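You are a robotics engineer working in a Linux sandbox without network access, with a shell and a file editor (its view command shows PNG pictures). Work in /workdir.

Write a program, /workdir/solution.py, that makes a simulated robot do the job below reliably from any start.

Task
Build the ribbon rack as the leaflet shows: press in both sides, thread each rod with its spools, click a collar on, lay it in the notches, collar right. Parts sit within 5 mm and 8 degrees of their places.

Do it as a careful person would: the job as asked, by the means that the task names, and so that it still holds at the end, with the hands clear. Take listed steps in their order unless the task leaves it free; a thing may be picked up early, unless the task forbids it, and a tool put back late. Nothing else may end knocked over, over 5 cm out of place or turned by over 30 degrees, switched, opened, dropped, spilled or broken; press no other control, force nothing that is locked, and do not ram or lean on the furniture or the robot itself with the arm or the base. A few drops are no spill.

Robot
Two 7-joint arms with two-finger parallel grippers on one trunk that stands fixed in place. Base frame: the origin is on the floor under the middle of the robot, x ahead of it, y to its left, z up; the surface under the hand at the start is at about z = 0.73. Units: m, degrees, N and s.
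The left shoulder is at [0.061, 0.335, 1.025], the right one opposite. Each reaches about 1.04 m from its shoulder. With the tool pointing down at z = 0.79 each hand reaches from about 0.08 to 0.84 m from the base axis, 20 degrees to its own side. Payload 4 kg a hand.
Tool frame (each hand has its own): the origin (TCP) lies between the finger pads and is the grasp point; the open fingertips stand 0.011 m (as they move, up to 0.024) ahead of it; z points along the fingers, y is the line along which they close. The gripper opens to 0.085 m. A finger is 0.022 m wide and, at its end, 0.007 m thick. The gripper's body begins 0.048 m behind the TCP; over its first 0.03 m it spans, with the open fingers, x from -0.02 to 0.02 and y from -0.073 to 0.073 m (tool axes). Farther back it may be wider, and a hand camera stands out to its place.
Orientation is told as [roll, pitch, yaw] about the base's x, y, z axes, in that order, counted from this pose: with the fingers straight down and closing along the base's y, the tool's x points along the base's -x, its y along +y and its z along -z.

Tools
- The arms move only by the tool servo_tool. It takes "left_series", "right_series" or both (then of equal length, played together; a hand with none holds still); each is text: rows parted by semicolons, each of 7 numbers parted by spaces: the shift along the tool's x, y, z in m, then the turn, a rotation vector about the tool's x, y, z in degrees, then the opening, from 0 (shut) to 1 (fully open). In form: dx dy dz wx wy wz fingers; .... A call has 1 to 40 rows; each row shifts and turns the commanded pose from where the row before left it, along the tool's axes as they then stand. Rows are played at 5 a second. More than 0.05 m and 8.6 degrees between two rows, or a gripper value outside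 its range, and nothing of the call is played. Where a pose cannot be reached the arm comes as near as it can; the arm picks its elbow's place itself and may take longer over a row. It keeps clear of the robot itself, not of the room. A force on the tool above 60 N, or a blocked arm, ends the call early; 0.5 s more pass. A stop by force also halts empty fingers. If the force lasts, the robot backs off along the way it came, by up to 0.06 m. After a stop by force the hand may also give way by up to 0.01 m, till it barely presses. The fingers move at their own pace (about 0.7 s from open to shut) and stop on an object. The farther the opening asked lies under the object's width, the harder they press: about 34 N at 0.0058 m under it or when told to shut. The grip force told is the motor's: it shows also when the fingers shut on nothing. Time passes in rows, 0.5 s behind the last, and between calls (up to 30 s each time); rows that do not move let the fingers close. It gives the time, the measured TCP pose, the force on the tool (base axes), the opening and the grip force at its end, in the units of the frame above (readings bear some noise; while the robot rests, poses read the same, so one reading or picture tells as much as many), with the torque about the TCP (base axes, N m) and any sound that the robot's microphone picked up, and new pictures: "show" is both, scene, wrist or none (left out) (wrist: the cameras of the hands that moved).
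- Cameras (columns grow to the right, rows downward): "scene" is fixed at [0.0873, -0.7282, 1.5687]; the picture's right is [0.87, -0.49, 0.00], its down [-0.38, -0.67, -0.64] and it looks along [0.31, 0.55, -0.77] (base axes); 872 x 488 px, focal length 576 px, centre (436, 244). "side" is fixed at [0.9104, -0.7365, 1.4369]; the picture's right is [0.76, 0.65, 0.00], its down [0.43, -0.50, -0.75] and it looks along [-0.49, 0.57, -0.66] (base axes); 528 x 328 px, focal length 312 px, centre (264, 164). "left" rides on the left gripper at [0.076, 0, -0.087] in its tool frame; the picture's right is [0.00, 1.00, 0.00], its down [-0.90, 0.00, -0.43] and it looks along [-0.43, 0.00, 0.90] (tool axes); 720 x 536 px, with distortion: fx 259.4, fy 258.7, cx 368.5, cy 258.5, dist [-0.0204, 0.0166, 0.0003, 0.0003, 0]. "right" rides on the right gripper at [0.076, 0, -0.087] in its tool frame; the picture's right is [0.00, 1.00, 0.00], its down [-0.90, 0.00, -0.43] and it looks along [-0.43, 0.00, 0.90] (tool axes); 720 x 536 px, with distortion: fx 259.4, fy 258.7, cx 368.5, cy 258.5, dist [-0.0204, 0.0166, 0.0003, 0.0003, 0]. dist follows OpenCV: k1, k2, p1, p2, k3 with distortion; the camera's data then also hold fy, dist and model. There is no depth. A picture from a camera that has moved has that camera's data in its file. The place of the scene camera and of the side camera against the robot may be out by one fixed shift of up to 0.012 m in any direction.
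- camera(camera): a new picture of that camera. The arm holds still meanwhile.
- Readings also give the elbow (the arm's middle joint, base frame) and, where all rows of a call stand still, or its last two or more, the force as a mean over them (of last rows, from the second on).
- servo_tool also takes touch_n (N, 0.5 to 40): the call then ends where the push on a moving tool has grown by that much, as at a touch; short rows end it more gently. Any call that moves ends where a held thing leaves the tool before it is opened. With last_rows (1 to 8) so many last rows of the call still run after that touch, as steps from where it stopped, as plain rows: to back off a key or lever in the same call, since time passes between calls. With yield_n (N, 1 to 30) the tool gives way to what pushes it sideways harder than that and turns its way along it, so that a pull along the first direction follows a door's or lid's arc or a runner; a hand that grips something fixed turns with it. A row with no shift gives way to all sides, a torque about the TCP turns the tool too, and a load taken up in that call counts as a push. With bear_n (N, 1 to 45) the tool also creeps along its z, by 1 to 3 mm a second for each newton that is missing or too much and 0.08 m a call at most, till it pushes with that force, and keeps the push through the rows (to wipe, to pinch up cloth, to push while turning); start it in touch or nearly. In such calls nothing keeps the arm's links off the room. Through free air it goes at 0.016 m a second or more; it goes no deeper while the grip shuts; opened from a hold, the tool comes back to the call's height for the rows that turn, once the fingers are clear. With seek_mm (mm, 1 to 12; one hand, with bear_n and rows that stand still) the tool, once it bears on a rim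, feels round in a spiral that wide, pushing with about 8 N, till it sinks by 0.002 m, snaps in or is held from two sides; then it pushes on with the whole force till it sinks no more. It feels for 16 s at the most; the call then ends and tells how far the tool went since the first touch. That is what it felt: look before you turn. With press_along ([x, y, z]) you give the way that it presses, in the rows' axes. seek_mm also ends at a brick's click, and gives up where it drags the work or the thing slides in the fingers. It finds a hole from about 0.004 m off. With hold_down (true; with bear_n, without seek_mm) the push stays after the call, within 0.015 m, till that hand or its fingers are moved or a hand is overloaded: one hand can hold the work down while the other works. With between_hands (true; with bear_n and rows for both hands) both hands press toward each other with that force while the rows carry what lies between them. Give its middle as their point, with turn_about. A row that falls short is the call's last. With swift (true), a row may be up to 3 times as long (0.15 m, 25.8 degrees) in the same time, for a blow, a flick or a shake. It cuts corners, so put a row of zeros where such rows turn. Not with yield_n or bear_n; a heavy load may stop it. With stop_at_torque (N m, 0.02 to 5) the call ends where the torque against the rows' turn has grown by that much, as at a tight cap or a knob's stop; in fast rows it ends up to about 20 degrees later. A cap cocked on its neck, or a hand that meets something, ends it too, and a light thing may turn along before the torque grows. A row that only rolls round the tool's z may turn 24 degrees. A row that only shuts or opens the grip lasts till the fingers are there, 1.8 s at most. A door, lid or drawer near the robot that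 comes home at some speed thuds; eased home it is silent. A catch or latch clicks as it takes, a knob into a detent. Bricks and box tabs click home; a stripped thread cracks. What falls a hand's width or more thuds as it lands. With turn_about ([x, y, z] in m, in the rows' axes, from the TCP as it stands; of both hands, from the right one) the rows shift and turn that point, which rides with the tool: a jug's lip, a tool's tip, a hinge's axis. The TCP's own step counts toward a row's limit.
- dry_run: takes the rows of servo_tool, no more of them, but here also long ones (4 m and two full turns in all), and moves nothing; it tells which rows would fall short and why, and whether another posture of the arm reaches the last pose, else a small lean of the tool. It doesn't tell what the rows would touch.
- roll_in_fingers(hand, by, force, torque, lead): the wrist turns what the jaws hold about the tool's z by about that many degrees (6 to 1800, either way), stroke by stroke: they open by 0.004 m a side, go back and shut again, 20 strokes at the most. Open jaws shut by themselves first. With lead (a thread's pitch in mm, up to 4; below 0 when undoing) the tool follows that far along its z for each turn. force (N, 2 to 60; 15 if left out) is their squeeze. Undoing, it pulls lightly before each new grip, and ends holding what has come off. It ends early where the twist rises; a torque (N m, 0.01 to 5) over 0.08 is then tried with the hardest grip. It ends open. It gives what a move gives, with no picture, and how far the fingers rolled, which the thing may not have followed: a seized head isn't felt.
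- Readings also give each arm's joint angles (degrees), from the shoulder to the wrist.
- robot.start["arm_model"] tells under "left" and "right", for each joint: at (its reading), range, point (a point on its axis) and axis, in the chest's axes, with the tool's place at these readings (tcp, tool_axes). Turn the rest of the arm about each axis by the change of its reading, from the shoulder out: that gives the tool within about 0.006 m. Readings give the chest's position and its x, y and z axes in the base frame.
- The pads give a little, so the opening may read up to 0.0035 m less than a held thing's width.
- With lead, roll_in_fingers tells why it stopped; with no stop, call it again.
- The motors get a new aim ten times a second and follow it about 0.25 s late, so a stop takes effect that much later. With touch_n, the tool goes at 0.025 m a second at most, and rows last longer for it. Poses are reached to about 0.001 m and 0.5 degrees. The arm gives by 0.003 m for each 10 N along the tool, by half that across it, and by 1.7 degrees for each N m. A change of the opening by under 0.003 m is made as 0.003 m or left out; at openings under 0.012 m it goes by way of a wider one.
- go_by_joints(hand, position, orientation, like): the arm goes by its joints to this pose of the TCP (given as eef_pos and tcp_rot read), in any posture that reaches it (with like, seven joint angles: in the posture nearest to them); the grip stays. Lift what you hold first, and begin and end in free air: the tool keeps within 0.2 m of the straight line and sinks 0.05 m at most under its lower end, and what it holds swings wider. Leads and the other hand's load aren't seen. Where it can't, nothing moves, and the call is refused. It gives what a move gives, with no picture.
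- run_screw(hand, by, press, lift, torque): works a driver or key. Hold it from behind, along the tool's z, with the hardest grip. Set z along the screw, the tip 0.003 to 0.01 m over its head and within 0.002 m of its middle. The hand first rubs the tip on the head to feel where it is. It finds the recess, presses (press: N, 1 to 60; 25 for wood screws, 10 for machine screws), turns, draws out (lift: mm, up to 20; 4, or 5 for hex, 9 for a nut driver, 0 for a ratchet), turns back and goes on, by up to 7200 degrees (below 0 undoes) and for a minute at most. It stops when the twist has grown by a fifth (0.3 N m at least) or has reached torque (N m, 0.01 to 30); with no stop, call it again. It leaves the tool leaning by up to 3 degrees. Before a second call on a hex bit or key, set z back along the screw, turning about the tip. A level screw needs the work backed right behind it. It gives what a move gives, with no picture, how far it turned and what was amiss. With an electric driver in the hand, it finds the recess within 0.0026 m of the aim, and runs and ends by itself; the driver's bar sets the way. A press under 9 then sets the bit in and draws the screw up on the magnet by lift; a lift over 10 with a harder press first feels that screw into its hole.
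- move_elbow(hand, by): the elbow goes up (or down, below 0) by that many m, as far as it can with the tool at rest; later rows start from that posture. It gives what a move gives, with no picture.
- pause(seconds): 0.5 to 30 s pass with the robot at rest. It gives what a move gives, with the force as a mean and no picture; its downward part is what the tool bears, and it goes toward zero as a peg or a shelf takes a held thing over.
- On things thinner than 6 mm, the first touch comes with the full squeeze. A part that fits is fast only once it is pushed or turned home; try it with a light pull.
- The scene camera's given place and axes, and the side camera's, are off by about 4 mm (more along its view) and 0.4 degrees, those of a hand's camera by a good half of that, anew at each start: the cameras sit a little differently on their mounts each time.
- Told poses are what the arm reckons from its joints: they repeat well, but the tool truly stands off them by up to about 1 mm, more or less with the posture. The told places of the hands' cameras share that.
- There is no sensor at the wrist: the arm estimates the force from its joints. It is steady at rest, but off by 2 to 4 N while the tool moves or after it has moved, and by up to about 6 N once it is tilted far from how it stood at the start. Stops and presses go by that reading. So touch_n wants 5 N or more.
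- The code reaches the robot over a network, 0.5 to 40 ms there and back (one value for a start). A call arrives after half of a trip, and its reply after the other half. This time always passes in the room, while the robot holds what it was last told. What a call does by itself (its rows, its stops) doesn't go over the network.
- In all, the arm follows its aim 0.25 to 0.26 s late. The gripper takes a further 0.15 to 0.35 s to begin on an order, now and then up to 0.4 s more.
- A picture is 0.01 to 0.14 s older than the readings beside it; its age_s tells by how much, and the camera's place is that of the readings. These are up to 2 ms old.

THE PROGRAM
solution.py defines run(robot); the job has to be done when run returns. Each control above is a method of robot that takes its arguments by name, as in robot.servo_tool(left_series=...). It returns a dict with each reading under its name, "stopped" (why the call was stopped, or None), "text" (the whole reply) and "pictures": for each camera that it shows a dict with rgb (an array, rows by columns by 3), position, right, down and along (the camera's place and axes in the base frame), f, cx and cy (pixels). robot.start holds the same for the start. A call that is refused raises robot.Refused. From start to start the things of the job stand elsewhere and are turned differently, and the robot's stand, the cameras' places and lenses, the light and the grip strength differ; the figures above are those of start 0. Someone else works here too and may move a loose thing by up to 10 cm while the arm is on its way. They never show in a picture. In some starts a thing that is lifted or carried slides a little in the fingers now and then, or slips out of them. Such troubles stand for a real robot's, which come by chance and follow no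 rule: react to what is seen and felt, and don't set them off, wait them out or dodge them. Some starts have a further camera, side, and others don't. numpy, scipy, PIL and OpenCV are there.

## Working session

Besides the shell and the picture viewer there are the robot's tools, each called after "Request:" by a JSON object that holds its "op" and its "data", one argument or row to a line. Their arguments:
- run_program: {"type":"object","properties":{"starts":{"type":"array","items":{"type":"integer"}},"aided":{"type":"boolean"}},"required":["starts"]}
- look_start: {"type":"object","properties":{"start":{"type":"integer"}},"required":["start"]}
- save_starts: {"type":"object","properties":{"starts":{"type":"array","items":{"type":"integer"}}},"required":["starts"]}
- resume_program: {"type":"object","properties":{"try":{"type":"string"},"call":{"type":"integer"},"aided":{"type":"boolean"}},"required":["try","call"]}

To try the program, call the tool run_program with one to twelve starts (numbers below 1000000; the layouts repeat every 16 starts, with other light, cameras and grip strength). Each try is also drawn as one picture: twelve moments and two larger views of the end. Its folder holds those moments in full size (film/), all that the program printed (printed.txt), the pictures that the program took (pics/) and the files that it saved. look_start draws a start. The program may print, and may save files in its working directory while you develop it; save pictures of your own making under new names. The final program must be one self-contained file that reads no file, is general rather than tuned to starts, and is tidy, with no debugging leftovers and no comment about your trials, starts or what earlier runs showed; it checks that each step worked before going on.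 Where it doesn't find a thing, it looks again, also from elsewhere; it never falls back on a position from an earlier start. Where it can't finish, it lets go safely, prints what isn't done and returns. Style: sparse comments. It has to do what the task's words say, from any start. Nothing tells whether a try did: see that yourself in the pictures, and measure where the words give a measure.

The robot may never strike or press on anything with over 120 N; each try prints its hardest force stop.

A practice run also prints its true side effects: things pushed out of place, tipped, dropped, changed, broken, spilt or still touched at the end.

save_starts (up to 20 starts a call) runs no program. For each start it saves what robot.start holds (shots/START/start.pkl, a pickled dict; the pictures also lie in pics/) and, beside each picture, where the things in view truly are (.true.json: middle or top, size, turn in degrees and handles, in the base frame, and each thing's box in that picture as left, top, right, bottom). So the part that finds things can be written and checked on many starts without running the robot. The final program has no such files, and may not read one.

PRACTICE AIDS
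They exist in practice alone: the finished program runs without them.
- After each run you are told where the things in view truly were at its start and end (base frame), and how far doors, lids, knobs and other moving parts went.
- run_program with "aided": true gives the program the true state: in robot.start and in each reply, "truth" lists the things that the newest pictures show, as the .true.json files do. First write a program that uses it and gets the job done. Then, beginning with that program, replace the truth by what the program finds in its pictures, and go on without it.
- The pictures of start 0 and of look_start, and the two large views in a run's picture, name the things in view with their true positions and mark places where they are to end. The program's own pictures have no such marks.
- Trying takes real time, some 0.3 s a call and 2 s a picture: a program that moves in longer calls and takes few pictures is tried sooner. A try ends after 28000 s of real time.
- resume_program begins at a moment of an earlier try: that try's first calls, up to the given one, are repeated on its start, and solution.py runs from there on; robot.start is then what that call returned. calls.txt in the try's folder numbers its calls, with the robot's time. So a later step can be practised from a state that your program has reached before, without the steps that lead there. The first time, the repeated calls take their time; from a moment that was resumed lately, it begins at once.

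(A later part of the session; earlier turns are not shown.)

View /workdir/v/scene_0.png

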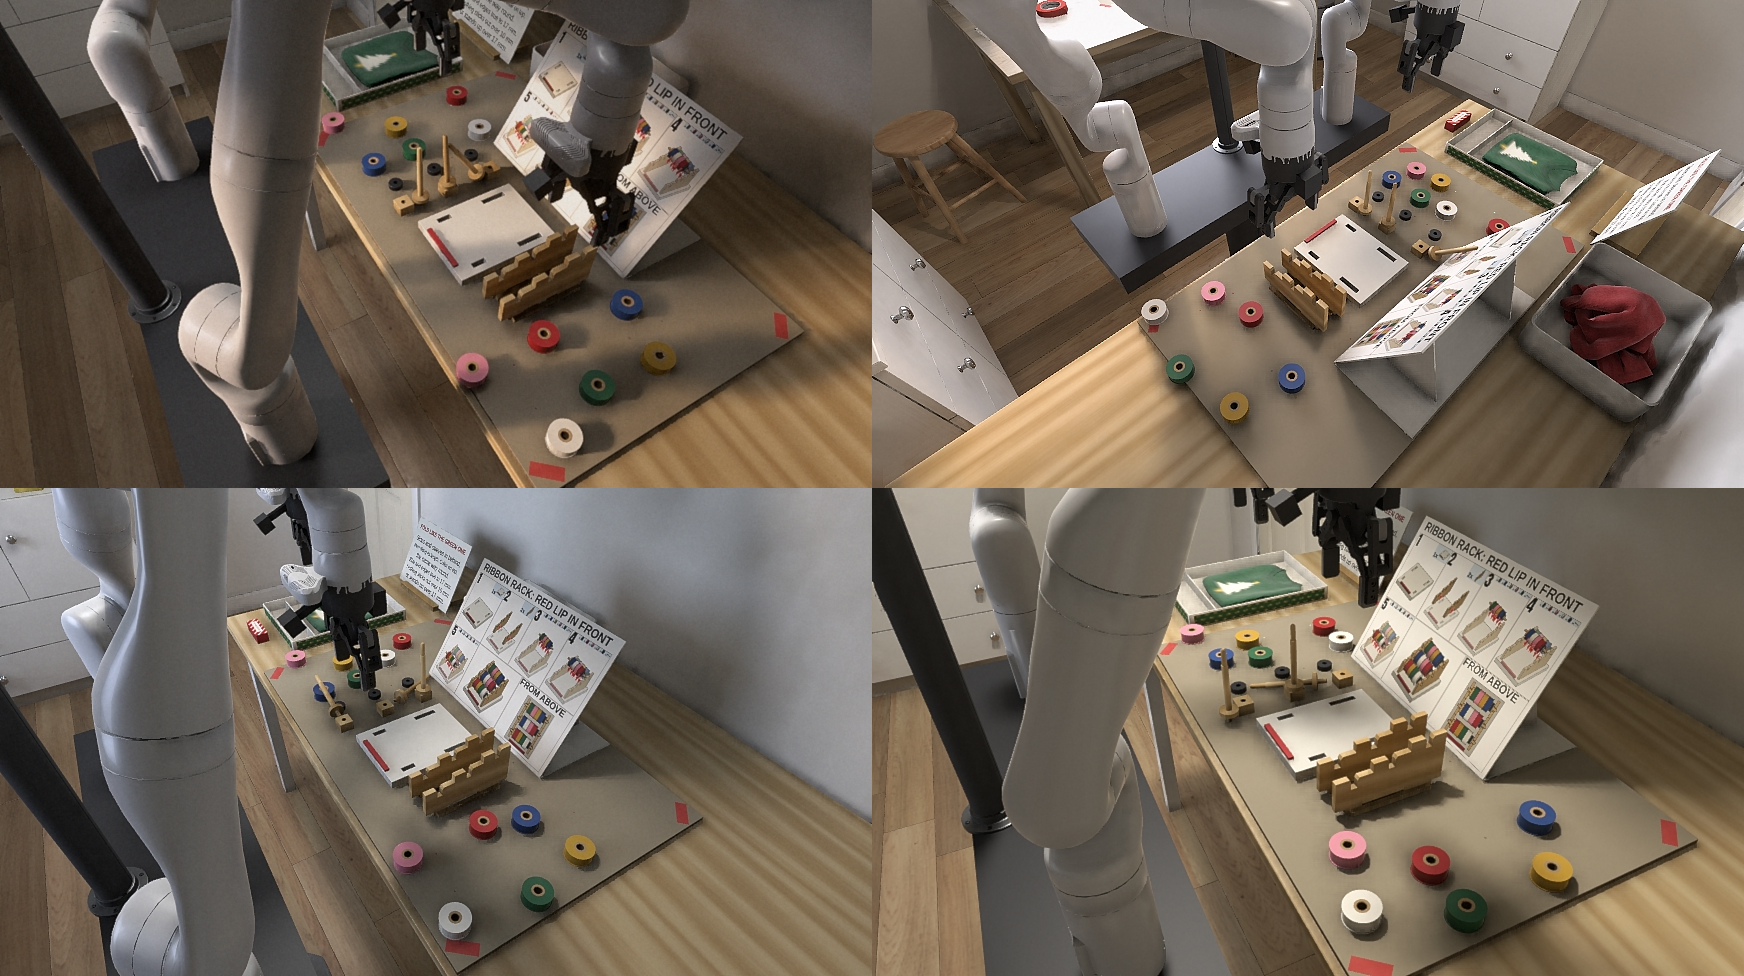

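View /workdir/v/left_0.png

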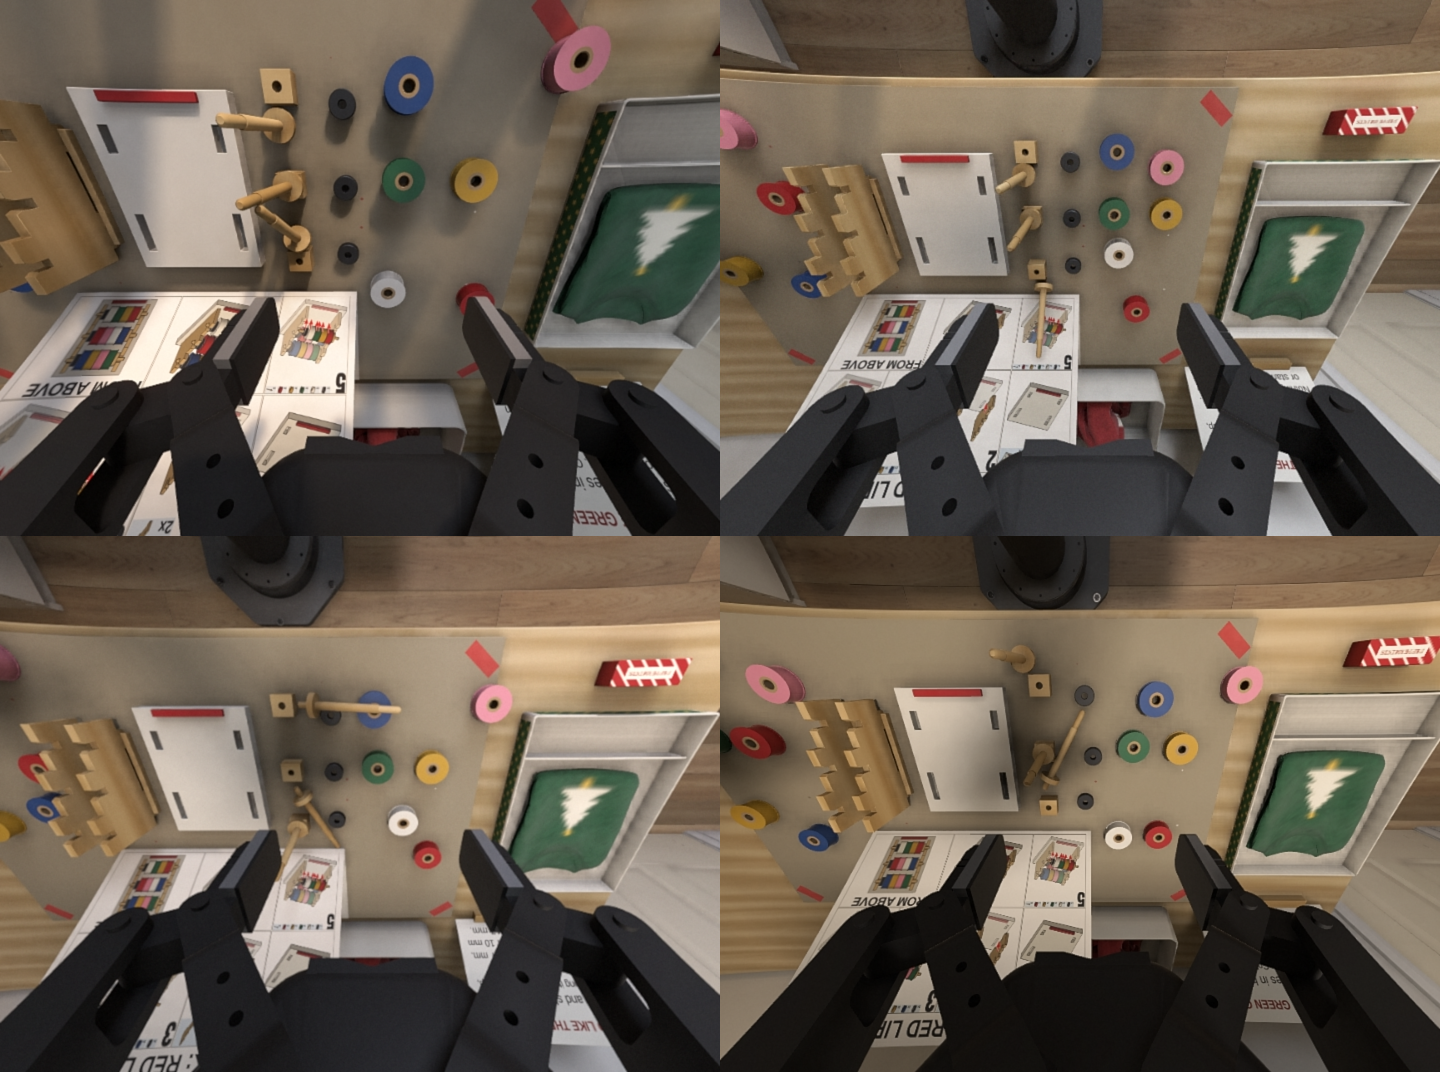

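```bash
cd /workdir; python3 -c "
import json,glob,pickle
for i in range(16):
    d=pickle.load(open(f'shots/{i}/start.pkl','rb'))
    print('==',i,d['left_eef_pos'],d['left_tcp_rot'],d['right_eef_pos'],d['right_tcp_rot'],d['chest position'],list(d['pictures']))
    t=json.load(open(f'shots/{i}/pics/000_scene.true.json'))['things']
    for x in sorted(t,key=lambda x:x['name']):
        if 'ribbon' not in x['name']: print('  ',x['name'],x['centre'],x['size'],x['yaw'],x['tilt'],x['foot_top_z'])
    print('   ',[(x['name'][:2],x['centre'][0],x['centre'][1]) for x in sorted(t,key=lambda x:x['centre'][1]) if 'ribbon' in x['name']])
"
```

```text
== 0 [0.5369, 0.0795, 0.9894] [0.0, 0.0, 0.0] [0.5148, -0.3589, 0.9969] [-0.1, -0.1, 0.1] [-0.0, 0.0, 1.0249] ['scene', 'right', 'left', 'side']
   spool rod [0.455, -0.018, 0.811] [0.034, 0.034, 0.145] 141.0 0 [0.739, 0.884]
   spool rod [0.515, -0.015, 0.816] [0.034, 0.034, 0.145] -90.0 4 [0.743, 0.89]
   spool rod [0.559, -0.014, 0.802] [0.034, 0.034, 0.145] 135.0 33 [0.728, 0.875]
   stepped rack side [0.529, -0.275, 0.787] [0.01, 0.184, 0.097] -90.0 0 [0.739, 0.836]
    [('wh', 0.407, -0.539), ('go', 0.616, -0.51), ('gr', 0.499, -0.501), ('bl', 0.641, -0.407), ('re', 0.481, -0.388), ('pi', 0.348, -0.382), ('wh', 0.67, 0.106), ('bl', 0.419, 0.12), ('gr', 0.514, 0.12), ('go', 0.514, 0.205), ('re', 0.691, 0.238), ('pi', 0.399, 0.287)]
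== 1 [0.424, 0.1773, 1.0832] [0.0, 0.0, 0.0] [0.4894, -0.236, 1.0295] [0.0, 0.0, 0.0] [0.0001, 0.0002, 1.0248] ['scene', 'right', 'left', 'side']
   spool rod [0.401, 0.08, 0.811] [0.034, 0.034, 0.145] -26.0 0 [0.739, 0.884]
   spool rod [0.469, 0.085, 0.815] [0.034, 0.034, 0.145] -90.0 0 [0.743, 0.888]
   spool rod [0.637, 0.095, 0.796] [0.034, 0.034, 0.145] -93.0 42 [0.729, 0.862]
   stepped rack side [0.479, -0.175, 0.787] [0.01, 0.184, 0.097] -90.0 0 [0.739, 0.836]
    [('gr', 0.442, -0.483), ('go', 0.572, -0.453), ('wh', 0.299, -0.452), ('bl', 0.6, -0.341), ('pi', 0.344, -0.336), ('re', 0.439, -0.31), ('bl', 0.369, 0.22), ('gr', 0.464, 0.22), ('wh', 0.536, 0.231), ('re', 0.658, 0.272), ('pi', 0.391, 0.296), ('go', 0.464, 0.305)]
== 2 [0.449, 0.3061, 1.0517] [0.0, -0.1, 0.0] [0.3747, -0.0309, 1.0367] [0.0, 0.0, 0.1] [-0.0001, 0.0, 1.025] ['scene', 'right', 'left', 'side']
   spool rod [0.421, 0.278, 0.764] [0.034, 0.034, 0.145] 44.0 81 [0.733, 0.796]
   spool rod [0.611, 0.219, 0.751] [0.034, 0.034, 0.145] -62.0 96 [0.72, 0.781]
   spool rod [0.619, 0.185, 0.815] [0.034, 0.034, 0.145] -91.0 0 [0.743, 0.888]
   stepped rack side [0.529, -0.075, 0.787] [0.01, 0.184, 0.097] -90.0 0 [0.739, 0.836]
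    [('gr', 0.506, -0.357), ('go', 0.62, -0.331), ('wh', 0.371, -0.327), ('bl', 0.586, -0.23), ('re', 0.514, -0.2), ('pi', 0.366, -0.191), ('bl', 0.426, 0.314), ('gr', 0.514, 0.32), ('wh', 0.613, 0.365), ('go', 0.514, 0.405), ('re', 0.689, 0.415), ('pi', 0.418, 0.481)]
== 3 [0.4316, 0.1583, 1.0702] [0.0, 0.0, 0.0] [0.4149, -0.1976, 1.0862] [0.0, 0.2, 0.2] [0.0, 0.0001, 1.0247] ['scene', 'right', 'left', 'side']
   spool rod [0.335, 0.065, 0.811] [0.034, 0.034, 0.145] -162.0 0 [0.739, 0.884]
   spool rod [0.469, 0.085, 0.815] [0.034, 0.034, 0.145] -84.0 0 [0.743, 0.888]
   spool rod [0.47, 0.114, 0.751] [0.034, 0.034, 0.145] 67.0 96 [0.719, 0.782]
   stepped rack side [0.479, -0.175, 0.787] [0.01, 0.184, 0.097] -90.0 0 [0.739, 0.836]
    [('gr', 0.451, -0.452), ('go', 0.588, -0.451), ('wh', 0.336, -0.397), ('re', 0.454, -0.372), ('bl', 0.64, -0.365), ('pi', 0.369, -0.3), ('wh', 0.634, 0.212), ('gr', 0.461, 0.228), ('bl', 0.389, 0.256), ('re', 0.633, 0.287), ('go', 0.464, 0.305), ('pi', 0.369, 0.381)]
== 4 [0.4961, 0.222, 0.9888] [0.0, 0.0, 0.0] [0.4305, -0.1617, 1.0723] [0.0, 0.0, 0.1] [0.0, -0.0, 1.0248] ['scene', 'right', 'left', 'side']
   spool rod [0.469, 0.085, 0.815] [0.034, 0.034, 0.145] -90.0 0 [0.743, 0.888]
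   spool rod [0.569, 0.085, 0.815] [0.034, 0.034, 0.145] -90.0 0 [0.743, 0.888]
   spool rod [0.669, 0.085, 0.815] [0.034, 0.034, 0.145] -90.0 0 [0.743, 0.888]
   stepped rack side [0.579, -0.175, 0.787] [0.01, 0.184, 0.097] -90.0 0 [0.739, 0.836]
    [('wh', 0.454, -0.467), ('gr', 0.617, -0.46), ('go', 0.716, -0.416), ('re', 0.543, -0.385), ('pi', 0.434, -0.313), ('bl', 0.659, -0.3), ('bl', 0.469, 0.22), ('gr', 0.564, 0.22), ('wh', 0.687, 0.225), ('go', 0.564, 0.305), ('pi', 0.481, 0.371), ('re', 0.695, 0.388)]
== 5 [0.4436, 0.1217, 1.0555] [-0.1, 0.0, 0.0] [0.4704, -0.272, 1.0741] [0.0, -0.1, 0.1] [-0.0, -0.0001, 1.0247] ['scene', 'right', 'left', 'side']
   spool rod [0.57, -0.042, 0.751] [0.034, 0.034, 0.145] 85.0 96 [0.72, 0.781]
   spool rod [0.569, -0.015, 0.815] [0.034, 0.034, 0.145] -90.0 0 [0.743, 0.888]
   spool rod [0.669, -0.015, 0.815] [0.034, 0.034, 0.145] -90.0 0 [0.743, 0.888]
   stepped rack side [0.579, -0.275, 0.787] [0.01, 0.184, 0.097] -90.0 0 [0.739, 0.836]
    [('wh', 0.468, -0.537), ('gr', 0.541, -0.51), ('go', 0.655, -0.45), ('bl', 0.764, -0.427), ('re', 0.564, -0.4), ('pi', 0.469, -0.4), ('wh', 0.733, 0.117), ('bl', 0.469, 0.12), ('gr', 0.564, 0.12), ('pi', 0.492, 0.203), ('go', 0.564, 0.205), ('re', 0.692, 0.287)]
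== 6 [0.4764, 0.2613, 1.079] [0.1, 0.0, 0.0] [0.4982, -0.2182, 0.9935] [0.0, -0.1, 0.0] [-0.0, -0.0001, 1.0249] ['scene', 'right', 'left', 'side']
   spool rod [0.652, 0.13, 0.751] [0.034, 0.034, 0.145] -92.0 96 [0.719, 0.782]
   spool rod [0.669, 0.085, 0.815] [0.034, 0.034, 0.145] -90.0 0 [0.743, 0.888]
   spool rod [0.777, -0.003, 0.763] [0.034, 0.034, 0.145] 0.0 90 [0.743, 0.782]
   stepped rack side [0.679, -0.175, 0.787] [0.01, 0.184, 0.097] -90.0 0 [0.739, 0.836]
    [('gr', 0.718, -0.48), ('wh', 0.542, -0.441), ('go', 0.826, -0.434), ('bl', 0.735, -0.392), ('re', 0.664, -0.3), ('pi', 0.569, -0.3), ('wh', 0.759, 0.22), ('gr', 0.664, 0.22), ('bl', 0.579, 0.231), ('re', 0.863, 0.249), ('go', 0.664, 0.305), ('pi', 0.569, 0.305)]
== 7 [0.4735, 0.3742, 1.02] [0.0, 0.0, 0.0] [0.3744, -0.0362, 1.0505] [0.0, 0.0, 0.0] [0.0, -0.0001, 1.0246] ['scene', 'right', 'left', 'side']
   spool rod [0.468, 0.186, 0.815] [0.034, 0.034, 0.145] -92.0 0 [0.743, 0.888]
   spool rod [0.474, 0.148, 0.751] [0.034, 0.034, 0.145] -55.0 96 [0.724, 0.778]
   spool rod [0.669, 0.185, 0.815] [0.034, 0.034, 0.145] -90.0 0 [0.743, 0.888]
   stepped rack side [0.579, -0.075, 0.787] [0.01, 0.184, 0.097] -90.0 0 [0.739, 0.836]
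    [('wh', 0.453, -0.358), ('gr', 0.575, -0.323), ('go', 0.698, -0.317), ('bl', 0.659, -0.2), ('re', 0.552, -0.188), ('pi', 0.423, -0.182), ('gr', 0.564, 0.32), ('wh', 0.684, 0.336), ('bl', 0.485, 0.359), ('go', 0.564, 0.405), ('pi', 0.448, 0.445), ('re', 0.705, 0.482)]
== 8 [0.4713, 0.2711, 1.0229] [0.1, 0.0, 0.1] [0.5197, -0.1579, 1.01] [0.0, 0.0, 0.0] [0.0001, -0.0, 1.0249] ['scene', 'right', 'left', 'side']
   spool rod [0.565, 0.102, 0.758] [0.034, 0.034, 0.145] -112.0 87 [0.731, 0.786]
   spool rod [0.569, 0.135, 0.815] [0.034, 0.034, 0.145] -89.0 0 [0.743, 0.888]
   spool rod [0.669, 0.135, 0.815] [0.034, 0.034, 0.145] -90.0 0 [0.743, 0.888]
   stepped rack side [0.579, -0.125, 0.787] [0.01, 0.184, 0.097] -90.0 0 [0.739, 0.836]
    [('go', 0.635, -0.404), ('gr', 0.558, -0.376), ('wh', 0.433, -0.324), ('re', 0.564, -0.25), ('pi', 0.434, -0.244), ('bl', 0.691, -0.242), ('gr', 0.563, 0.257), ('bl', 0.469, 0.27), ('wh', 0.703, 0.285), ('pi', 0.435, 0.343), ('go', 0.564, 0.355), ('re', 0.733, 0.356)]
== 9 [0.4937, 0.2951, 1.0544] [0.1, 0.0, -0.1] [0.3724, -0.0538, 1.0617] [0.0, 0.0, 0.0] [-0.0, -0.0001, 1.0247] ['scene', 'right', 'left', 'side']
   spool rod [0.512, 0.288, 0.751] [0.034, 0.034, 0.145] 156.0 96 [0.719, 0.782]
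   spool rod [0.619, 0.185, 0.815] [0.034, 0.034, 0.145] -89.0 0 [0.743, 0.888]
   spool rod [0.634, 0.229, 0.751] [0.034, 0.034, 0.145] 76.0 96 [0.724, 0.778]
   stepped rack side [0.629, -0.075, 0.787] [0.01, 0.184, 0.097] -90.0 0 [0.739, 0.836]
    [('wh', 0.555, -0.383), ('gr', 0.645, -0.358), ('go', 0.768, -0.344), ('re', 0.617, -0.216), ('bl', 0.799, -0.209), ('pi', 0.519, -0.2), ('gr', 0.614, 0.32), ('bl', 0.491, 0.327), ('wh', 0.727, 0.356), ('go', 0.614, 0.405), ('pi', 0.519, 0.405), ('re', 0.708, 0.444)]
== 10 [0.4408, 0.1314, 1.0537] [-0.1, -0.1, 0.1] [0.528, -0.3467, 0.9981] [0.0, -0.1, 0.0] [-0.0, -0.0002, 1.0248] ['scene', 'right', 'left', 'side']
   spool rod [0.419, -0.015, 0.815] [0.034, 0.034, 0.145] -90.0 0 [0.743, 0.888]
   spool rod [0.519, -0.014, 0.815] [0.034, 0.034, 0.145] -94.0 0 [0.743, 0.888]
   spool rod [0.513, -0.041, 0.751] [0.034, 0.034, 0.145] 70.0 96 [0.724, 0.778]
   stepped rack side [0.529, -0.275, 0.787] [0.01, 0.184, 0.097] -90.0 0 [0.739, 0.836]
    [('gr', 0.562, -0.568), ('wh', 0.459, -0.507), ('go', 0.704, -0.427), ('pi', 0.419, -0.4), ('bl', 0.577, -0.396), ('re', 0.491, -0.385), ('bl', 0.431, 0.109), ('gr', 0.514, 0.12), ('wh', 0.663, 0.129), ('go', 0.514, 0.205), ('pi', 0.409, 0.276), ('re', 0.625, 0.287)]
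== 11 [0.437, 0.1414, 1.0607] [0.1, -0.1, -0.1] [0.4074, -0.2138, 1.0838] [-0.1, -0.1, 0.1] [0.0001, 0.0, 1.0249] ['scene', 'right', 'left', 'side']
   spool rod [0.469, 0.035, 0.815] [0.034, 0.034, 0.145] -90.0 0 [0.743, 0.888]
   spool rod [0.569, 0.035, 0.815] [0.034, 0.034, 0.145] -90.0 0 [0.743, 0.888]
   spool rod [0.636, 0.04, 0.811] [0.034, 0.034, 0.145] -93.0 0 [0.739, 0.884]
   stepped rack side [0.579, -0.225, 0.787] [0.01, 0.184, 0.097] -90.0 0 [0.739, 0.836]
    [('wh', 0.435, -0.516), ('go', 0.688, -0.448), ('gr', 0.553, -0.447), ('pi', 0.435, -0.409), ('bl', 0.633, -0.355), ('re', 0.541, -0.338), ('wh', 0.659, 0.17), ('gr', 0.564, 0.17), ('bl', 0.489, 0.188), ('go', 0.564, 0.255), ('pi', 0.469, 0.255), ('re', 0.71, 0.344)]
== 12 [0.5273, 0.1315, 1.029] [0.0, 0.0, 0.0] [0.5286, -0.336, 1.0063] [0.0, -0.1, 0.0] [-0.0, -0.0001, 1.0247] ['scene', 'right', 'left', 'side']
   spool rod [0.519, -0.015, 0.815] [0.034, 0.034, 0.145] -90.0 0 [0.743, 0.888]
   spool rod [0.715, -0.044, 0.751] [0.034, 0.034, 0.145] -126.0 96 [0.72, 0.781]
   spool rod [0.719, -0.015, 0.815] [0.034, 0.034, 0.145] -90.0 0 [0.743, 0.888]
   stepped rack side [0.629, -0.275, 0.787] [0.01, 0.184, 0.097] -90.0 0 [0.739, 0.836]
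    [('go', 0.712, -0.572), ('wh', 0.51, -0.554), ('gr', 0.596, -0.533), ('re', 0.571, -0.406), ('bl', 0.709, -0.4), ('pi', 0.452, -0.389), ('gr', 0.614, 0.12), ('wh', 0.761, 0.13), ('bl', 0.525, 0.166), ('go', 0.614, 0.205), ('re', 0.72, 0.228), ('pi', 0.499, 0.261)]
== 13 [0.4303, 0.1625, 1.0564] [-0.2, 0.0, 0.0] [0.505, -0.2006, 1.0077] [0.0, 0.0, 0.0] [0.0, -0.0, 1.0249] ['scene', 'right', 'left', 'side']
   spool rod [0.511, 0.018, 0.811] [0.034, 0.034, 0.145] 65.0 0 [0.739, 0.884]
   spool rod [0.569, 0.035, 0.815] [0.034, 0.034, 0.145] -90.0 0 [0.743, 0.888]
   spool rod [0.669, 0.035, 0.815] [0.034, 0.034, 0.145] -90.0 0 [0.743, 0.888]
   stepped rack side [0.579, -0.225, 0.787] [0.01, 0.184, 0.097] -90.0 0 [0.739, 0.836]
    [('wh', 0.419, -0.463), ('gr', 0.541, -0.426), ('go', 0.64, -0.419), ('re', 0.564, -0.35), ('bl', 0.659, -0.35), ('pi', 0.438, -0.332), ('bl', 0.469, 0.17), ('gr', 0.564, 0.17), ('wh', 0.74, 0.197), ('go', 0.564, 0.255), ('re', 0.703, 0.331), ('pi', 0.466, 0.347)]
== 14 [0.4548, 0.0695, 1.0841] [0.0, 0.0, 0.0] [0.5569, -0.4672, 0.9882] [0.2, -0.1, -0.2] [0.0, 0.0001, 1.0248] ['scene', 'right', 'left', 'side']
   spool rod [0.446, -0.081, 0.765] [0.034, 0.034, 0.145] -138.0 80 [0.731, 0.799]
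   spool rod [0.469, -0.014, 0.815] [0.034, 0.034, 0.145] -91.0 0 [0.743, 0.888]
   spool rod [0.475, -0.041, 0.766] [0.034, 0.034, 0.145] -40.0 79 [0.733, 0.798]
   stepped rack side [0.479, -0.275, 0.787] [0.01, 0.184, 0.097] -90.0 0 [0.739, 0.836]
    [('go', 0.558, -0.57), ('gr', 0.445, -0.561), ('wh', 0.298, -0.474), ('re', 0.464, -0.4), ('bl', 0.581, -0.393), ('pi', 0.355, -0.386), ('bl', 0.369, 0.12), ('gr', 0.464, 0.12), ('wh', 0.668, 0.126), ('pi', 0.369, 0.205), ('go', 0.461, 0.229), ('re', 0.565, 0.28)]
== 15 [0.5004, 0.2122, 1.0093] [0.0, 0.0, 0.1] [0.5102, -0.1877, 0.9807] [0.0, -0.1, 0.1] [0.0, 0.0001, 1.0248] ['scene', 'right', 'left', 'side']
   spool rod [0.562, 0.132, 0.751] [0.034, 0.034, 0.145] -84.0 96 [0.724, 0.778]
   spool rod [0.666, 0.038, 0.759] [0.034, 0.034, 0.145] 75.0 87 [0.731, 0.787]
   spool rod [0.669, 0.085, 0.815] [0.034, 0.034, 0.145] -90.0 0 [0.743, 0.888]
   stepped rack side [0.579, -0.175, 0.787] [0.01, 0.184, 0.097] -90.0 0 [0.739, 0.836]
    [('gr', 0.593, -0.467), ('go', 0.706, -0.464), ('wh', 0.505, -0.458), ('pi', 0.457, -0.356), ('bl', 0.726, -0.314), ('re', 0.563, -0.292), ('bl', 0.469, 0.22), ('wh', 0.736, 0.225), ('gr', 0.55, 0.231), ('pi', 0.436, 0.293), ('go', 0.564, 0.305), ('re', 0.707, 0.319)]
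```

```bash
cd /workdir; cat > lib0.py <<'E'
import numpy as np, pickle, json, cv2
def load(i):
    return pickle.load(open(f'/workdir/shots/{i}/start.pkl','rb'))
def truth(i):
    return json.load(open(f'/workdir/shots/{i}/pics/000_scene.true.json'))['things']
def proj(c,P):
    P=np.asarray(P,float)-np.asarray(c['position'])
    x=P@np.asarray(c['right']); y=P@np.asarray(c['down']); z=P@np.asarray(c['along'])
    x=x/z;y=y/z
    if 'dist' in c:
        k1,k2,p1,p2,k3=c['dist']; r=x*x+y*y; g=1+k1*r+k2*r*r+k3*r**3
        x,y=x*g+2*p1*x*y+p2*(r+2*x*x), y*g+p1*(r+2*y*y)+2*p2*x*y
    return np.stack([c['cx']+c['f']*x,c['cy']+c.get('fy',c['f'])*y],-1)
def ortho(c,x0,x1,y0,y1,z,res):
    xs=np.arange(x1,x0,-res); ys=np.arange(y1,y0,-res)
    X,Y=np.meshgrid(xs,ys,indexing='ij')
    uv=proj(c,np.stack([X,Y,np.full_like(X,z)],-1)).astype(np.float32)
    return cv2.remap(c['rgb'],uv[...,0],uv[...,1],cv2.INTER_CUBIC)
def save(n,im): cv2.imwrite(n,im[...,::-1])
E
python3 -c "
from lib0 import *
ims=[]
for i in range(16):
    d=load(i); s=[t for t in truth(i) if 'side' in t['name']][0]['centre']
    ims.append(ortho(d['pictures']['left'],s[0]-.22,s[0]+.24,s[1]+.0,s[1]+.6,.75,.0012))
h=min(m.shape[0] for m in ims);w=min(m.shape[1] for m in ims)
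ims=[cv2.putText(np.ascontiguousarray(m[:h,:w]),str(i),(5,25),0,.9,(255,255,0),2) for i,m in enumerate(ims)]
save('v/o.png',np.vstack([np.hstack(ims[k:k+4]) for k in range(0,16,4)]))
"
```

```text
(no output)
```

View /workdir/v/o.png

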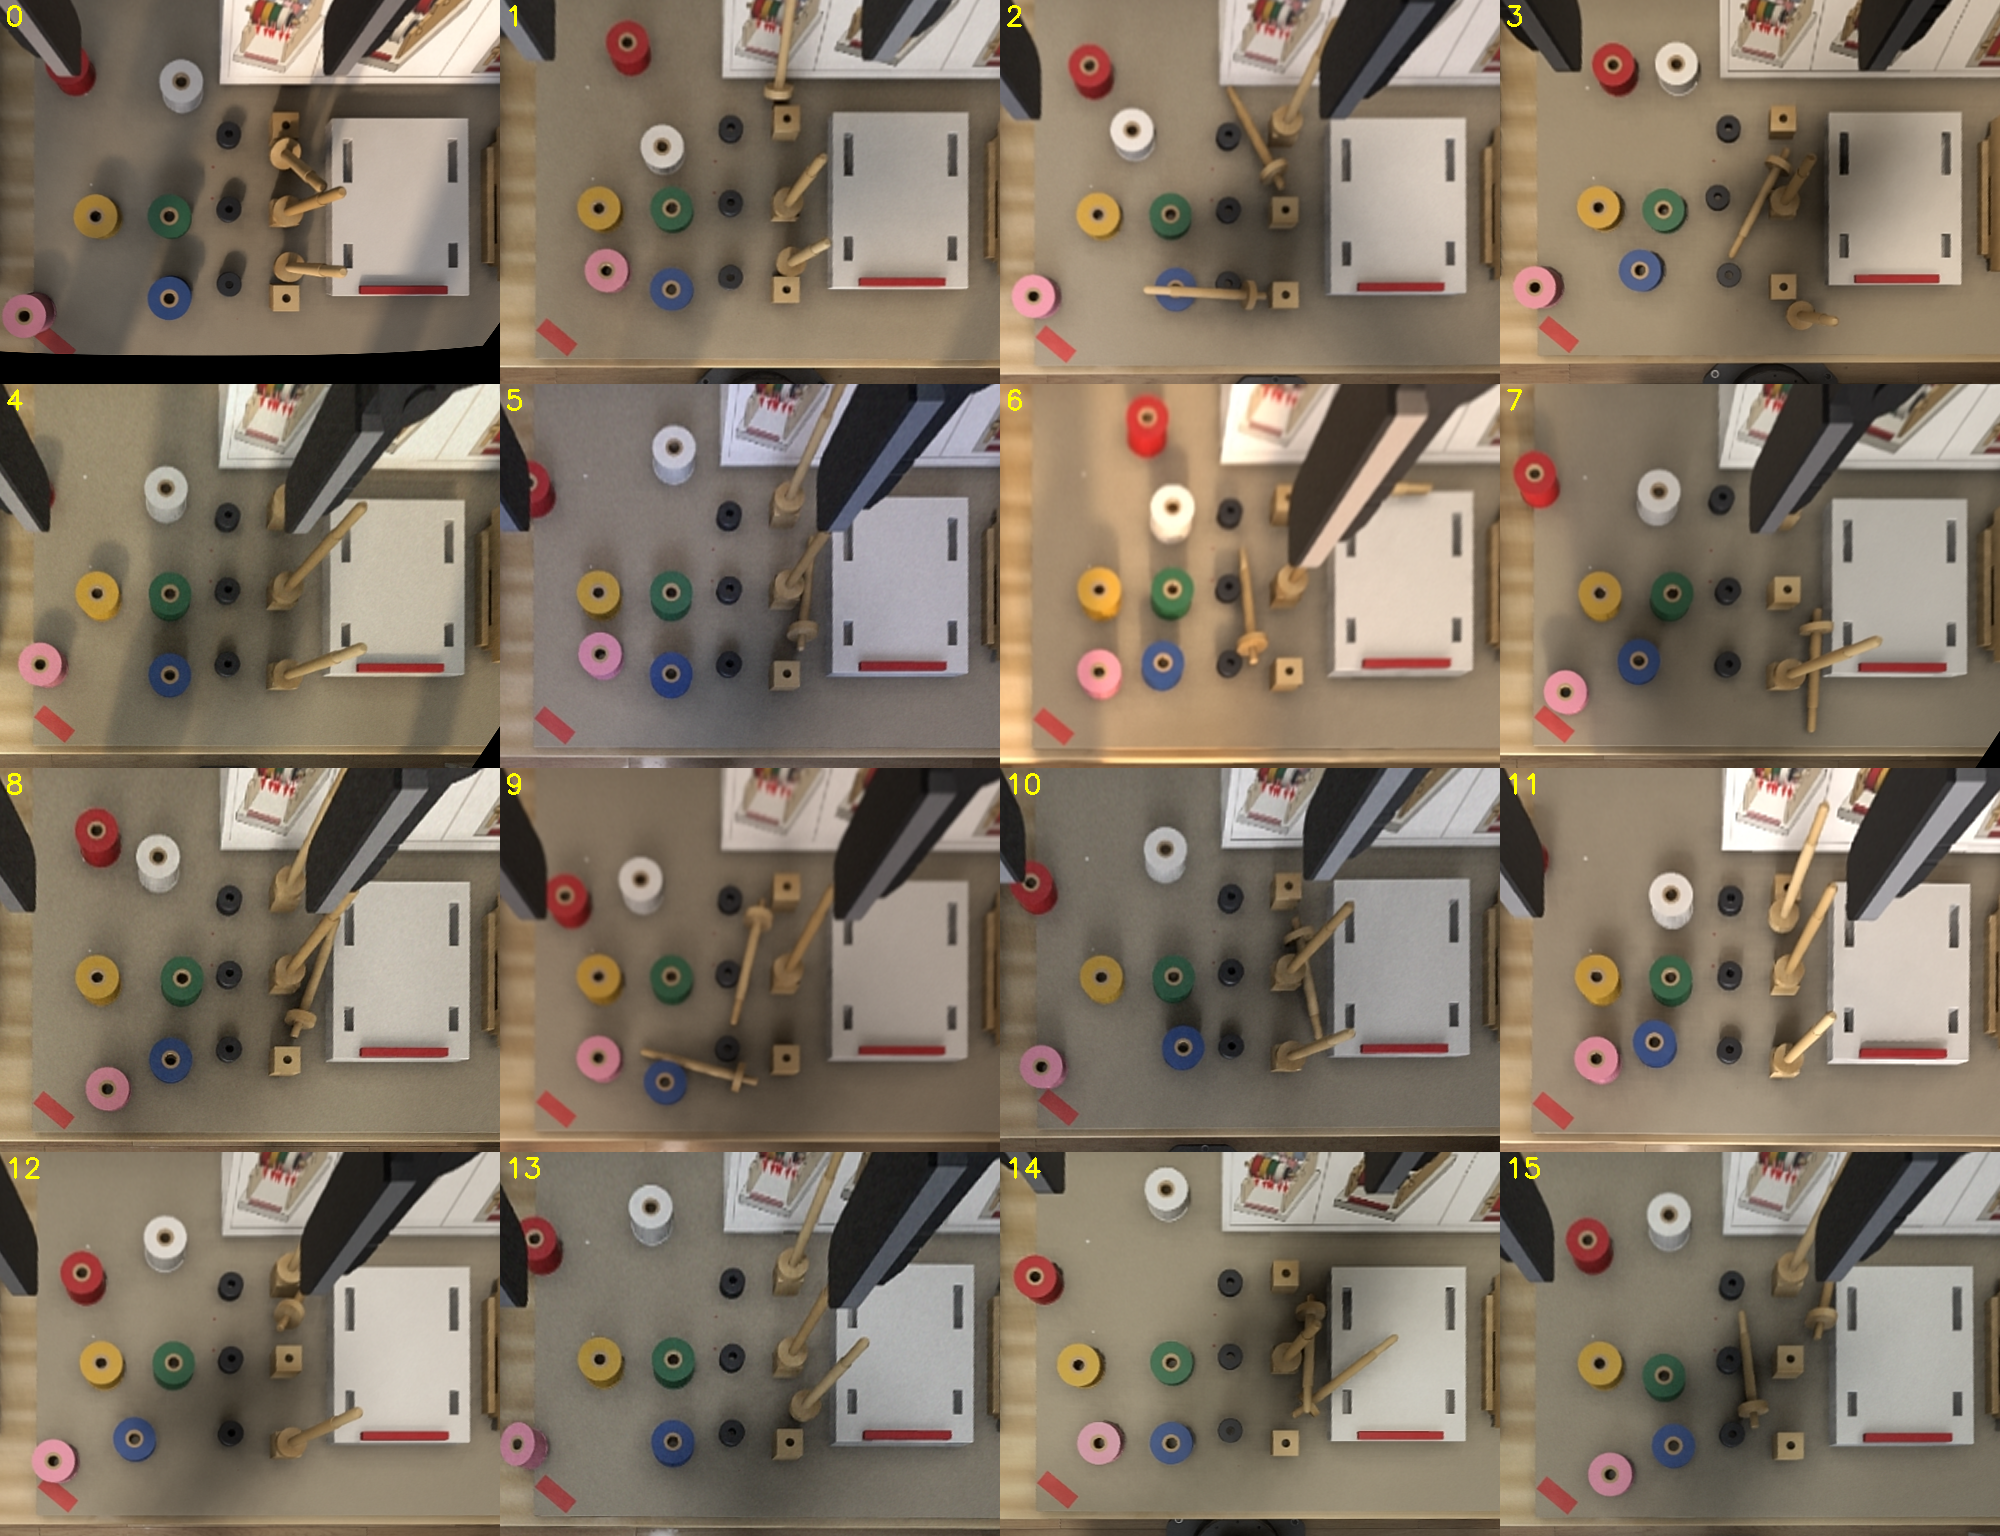

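```bash
cd /workdir; mkdir -p dev; cat > dev/base.py <<'E'
import numpy as np, cv2, pickle
from scipy.spatial.transform import Rotation as Rot
R0=np.diag([-1.,1.,-1.])
def rpy(r,p,y): return Rot.from_euler('xyz',[r,p,y],degrees=True).as_matrix()@R0
class B:
    def __init__(s,robot):
        s.r=robot; s.last=robot.start; s.n=0
        s.g={h:min(1,robot.start[h+'_finger_gap']/.085) for h in('left','right')}
    def pose(s,h):
        return np.array(s.last[h+'_eef_pos']), rpy(*s.last[h+'_tcp_rot'])
    def rows(s,h,p,R,g,step=.03,ang=7):
        p0,Ra=s.pose(h); p=np.array(p,float)
        w=Rot.from_matrix(Ra.T@R).as_rotvec()
        n=int(max(1,np.ceil(np.linalg.norm(p-p0)/step),np.ceil(np.degrees(np.linalg.norm(w))/ang)))
        out=[]
        for i in range(n):
            Ri=Ra@Rot.from_rotvec(w*i/n).as_matrix()
            out.append([*(Ri.T@(p-p0)/n),*np.degrees(w/n),g])
        return out
    def play(s,h,rows,**k):
        for i in range(0,len(rows),40):
            s.last=s.r.servo_tool(**{h+'_series':';'.join(' '.join('%.5f'%v for v in r) for r in rows[i:i+40])},**k)
            if s.last['stopped']: print('STOP',s.last['stopped']); break
        return s.last
    def go(s,h,p,R=None,g=None,step=.03,ang=7,tail=0,**k):
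        if R is None: R=s.pose(h)[1]
        if g is not None: s.g[h]=g
        r=s.play(h,s.rows(h,p,R,s.g[h],step,ang)+[[0]*6+[s.g[h]]]*tail,**k)
        q,Q=s.pose(h)
        print(h,'t',r['time_s'],'err mm',np.round((q-p)*1e3,1),'deg',np.round(np.degrees(Rot.from_matrix(Q@R.T).as_rotvec()),1),'F',r[h+'_contact_force'],'T',r[h+'_ft_torque'],'gap',r[h+'_finger_gap'],r[h+'_finger_force'],r[h+'_joint angles'])
        return r
    def grip(s,h,g,n=1):
        s.g[h]=g; r=s.play(h,[[0]*6+[g]]*n); print(h,'gap',r[h+'_finger_gap'],r[h+'_finger_force'],'F',r[h+'_contact_force']); return r
    def pic(s,c,tag=''):
        r=s.r.camera(camera=c); p=r['pictures'][c]
        pickle.dump({'pic':p,'truth':r.get('truth'),'read':{k:v for k,v in r.items() if k not in('pictures','truth')}},open('p%02d_%s%s.pkl'%(s.n,c,tag),'wb')); s.n+=1
        return p
E
cat > dev/e1.py <<'E'
def run(robot):
    b=B(robot)
    print(robot.start.keys())
    t=robot.start['truth']
    print(type(t)); 
    things=t['things'] if isinstance(t,dict) else t
    s=np.array([x for x in things if 'side' in x['name']][0]['centre'])
    D=rpy(0,0,0)
    r=robot.camera(camera='left'); print(r.keys()); print(r['text'])
    # leaflet
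    b.go('left',[s[0]-.05,s[1]+.45,1.0],D); print(b.last['text'])
    for dy in (0.02,0.12,0.22):
        for (dx,z,pit) in ((0.16,.97,-50),(0.20,1.06,-50)):
            b.go('right',[s[0]+dx,s[1]+dy,z],rpy(0,pit,0),tail=2); b.pic('right')
    b.go('right',[s[0]+.12,s[1]+.12,1.0],rpy(0,-50,0),tail=2); b.pic('right')
    b.go('right',[s[0]+.07,s[1]+.13,.87],D,tail=2); b.pic('right')
    b.go('right',[s[0]+.05,s[1]-.0,.90],D,tail=2); b.pic('right')
    b.go('right',[s[0]+.0,s[1]-.05,.84],rpy(0,0,0),tail=2) if False else None
    b.go('right',[s[0]+.0,s[1]-.10,.95],rpy(0,0,90),tail=2); b.pic('right')
    b.go('right',[s[0]+.0,s[1]-.08,.86],rpy(0,-45,90),tail=2); b.pic('right')
    b.go('right',[s[0]+.0,s[1]-.15,1.0],D,tail=2)
    b.go('left',[s[0]+.03,s[1]+.35,.95],D,tail=2); b.pic('left')
    b.go('left',[s[0]+.03,s[1]+.40,.83],D,tail=2); b.pic('left')
    b.pic('scene')
E
cat dev/base.py dev/e1.py > solution.py
```

```text
(no output)
```

Request:
{"op": "run_program", "data": {
  "starts": [4],
  "aided": true
}}

```text
start 4: the program ran to its end; ended at 30 s after 30 calls; force stops 0; side effects: none; picture: runs/002_start4/film.png
truly, at the start (base frame, m): spool rod middle [0.469, 0.085, 0.815], turned -90.0 degrees; red ribbon spool middle [0.543, -0.385, 0.75], turned 146.0 degrees; gold ribbon spool middle [0.564, 0.305, 0.75], turned -90.0 degrees; green ribbon spool middle [0.617, -0.46, 0.75], turned 85.0 degrees; white ribbon spool middle [0.687, 0.225, 0.75], turned 83.0 degrees; spool rod middle [0.569, 0.085, 0.815], turned -90.0 degrees; blue ribbon spool middle [0.469, 0.22, 0.75], turned -90.0 degrees; white ribbon spool middle [0.454, -0.467, 0.75], turned 38.0 degrees; pink ribbon spool middle [0.481, 0.371, 0.75], turned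 67.0 degrees; red ribbon spool middle [0.695, 0.388, 0.75], turned -35.0 degrees; spool rod middle [0.669, 0.085, 0.815], turned -90.0 degrees; green ribbon spool middle [0.564, 0.22, 0.75], turned -90.0 degrees; pink ribbon spool middle [0.434, -0.313, 0.75], turned 121.0 degrees; gold ribbon spool middle [0.716, -0.416, 0.75], turned 141.0 degrees; blue ribbon spool middle [0.659, -0.3, 0.75], turned -90.0 degrees; stepped rack side middle [0.579, -0.175, 0.787], turned -90.0 degrees
truly, at the end (base frame, m): spool rod middle [0.469, 0.085, 0.815], turned -90.0 degrees; red ribbon spool middle [0.543, -0.385, 0.75], turned 146.0 degrees; gold ribbon spool middle [0.564, 0.305, 0.75], turned -90.0 degrees; green ribbon spool middle [0.617, -0.46, 0.75], turned 85.0 degrees; white ribbon spool middle [0.687, 0.225, 0.75], turned 83.0 degrees; spool rod middle [0.569, 0.085, 0.815], turned -90.0 degrees; blue ribbon spool middle [0.469, 0.22, 0.75], turned -90.0 degrees; white ribbon spool middle [0.454, -0.467, 0.75], turned 38.0 degrees; pink ribbon spool middle [0.481, 0.371, 0.75], turned 67.0 degrees; red ribbon spool middle [0.695, 0.388, 0.75], turned -35.0 degrees; spool rod middle [0.669, 0.085, 0.815], turned -90.0 degrees; green ribbon spool middle [0.564, 0.22, 0.75], turned -90.0 degrees; pink ribbon spool middle [0.434, -0.313, 0.75], turned 121.0 degrees; gold ribbon spool middle [0.716, -0.416, 0.75], turned 141.0 degrees; blue ribbon spool middle [0.659, -0.3, 0.75], turned -90.0 degrees; stepped rack side middle [0.579, -0.175, 0.787], turned -90.0 degrees
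r_force: 0.1
right_joint angles: [-7.9, 18.3, -44.6, 85.2, 12.9, 81.7, 143.0]
right_elbow: [0.1858, -0.3551, 1.4259]
left joints allow a turn about the tool's z of: [50.0, -360.0]
chest position: [0.0, -0.0, 1.0248]
chest axes: [[1.0, 0.0, 0.0], [0.0, 1.0, 0.0], [0.0, 0.0, 1.0]]
right t 4.6 err mm [-0.2  0.1  0.1] deg [-0.1 -0.1 -0.2] F [-3.6, -0.4, 1.9] T [0.37, -0.4, 0.02] gap 0.0851 0.0 [21.3, 34.2, -0.6, 96.2, 84.8, 17.0, 81.2]
right t 6.4 err mm [ 0.1 -0.6  0.3] deg [0.1 0.3 0.3] F [-2.8, -1.1, 0.8] T [0.33, -0.45, 0.05] gap 0.0851 0.0 [7.2, 33.9, -21.0, 80.1, 58.8, 30.9, 118.0]
right t 8.3 err mm [ 0.8 -0.  -0.7] deg [-0.1 -0.1 -0.1] F [-3.6, -1.6, 0.4] T [0.37, -0.59, 0.12] gap 0.0851 0.1 [27.2, 39.6, -7.7, 86.2, 76.1, 29.3, 87.0]
right t 10.0 err mm [-0.2  0.3  0.1] deg [-0.1 -0.1 -0.2] F [-3.7, -0.5, 0.5] T [0.4, -0.48, -0.01] gap 0.0851 0.1 [20.1, 39.1, -18.4, 70.3, 60.0, 39.9, 112.7]
right t 11.9 err mm [-0.3 -0.1  0.2] deg [-0.1 -0.1 -0.2] F [-2.1, -2.7, 0.3] T [0.51, -0.45, 0.3] gap 0.0851 0.0 [34.7, 46.7, -10.9, 71.9, 69.0, 40.1, 92.9]
right t 13.7 err mm [ 0.3 -0.6  0. ] deg [0.3 0.1 0.4] F [-2.8, 0.5, 1.0] T [0.22, -0.4, -0.08] gap 0.0851 0.0 [29.8, 47.1, -18.6, 54.8, 58.5, 49.5, 114.4]
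right t 15.6 err mm [-0.2  0.5  0.4] deg [-0.1  0.2  0. ] F [-3.0, -2.2, 0.1] T [0.47, -0.49, 0.23] gap 0.0851 0.1 [28.6, 33.4, -8.9, 91.3, 73.3, 31.7, 88.2]
right t 18.1 err mm [ 0.6 -0.  -0.2] deg [ 0.2 -0.4  0. ] F [-0.5, -1.0, 0.0] T [0.15, -0.03, -0.04] gap 0.0851 0.1 [13.5, 60.6, -37.1, 47.9, 32.5, 78.8, 139.4]
right t 20.0 err mm [-0.5  0.1  0.8] deg [ 0.   0.1 -0.1] F [0.3, -1.9, 0.4] T [0.27, 0.05, 0.07] gap 0.0851 0.1 [-2.5, 50.7, -39.4, 65.2, 30.7, 74.0, 145.5]
right t 22.8 err mm [ 19.7  38.3 -19.6] deg [ -0.2   0.1 -36.9] F [1.2, -1.3, 0.2] T [0.14, 0.22, 0.07] gap 0.0851 0.0 [-17.6, 81.9, -116.3, 73.3, 89.5, 117.6, 175.4]
right t 23.5 err mm [18.4 18.  69.3] deg [-43.   14.8 -34.8] F [-1.0, 0.0, 0.9] T [-0.04, -0.05, 0.07] gap 0.0851 0.0 [-18.1, 82.2, -116.5, 73.7, 89.1, 117.2, 175.3]
right t 26.1 err mm [ 0.6 -0.3  0.1] deg [-0.2 -0.1  0.1] F [-1.5, -1.7, 0.5] T [0.24, -0.21, 0.09] gap 0.0851 0.1 [-32.8, 59.6, -92.6, 72.0, 61.7, 101.2, 137.4]
left t 27.9 err mm [-0.1 -0.3 -0.2] deg [0.1 0.  0. ] F [-1.0, 1.2, 0.2] T [-0.24, -0.18, 0.06] gap 0.0851 0.1 [-10.0, 53.3, -62.8, 65.3, 45.7, 85.3, 135.8]
left t 29.9 err mm [0.2 0.2 0.3] deg [0. 0. 0.] F [0.9, 1.2, 0.1] T [-0.16, 0.21, 0.11] gap 0.0851 0.0 [-16.7, 60.2, -59.2, 77.7, 52.2, 70.8, 134.0]
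```

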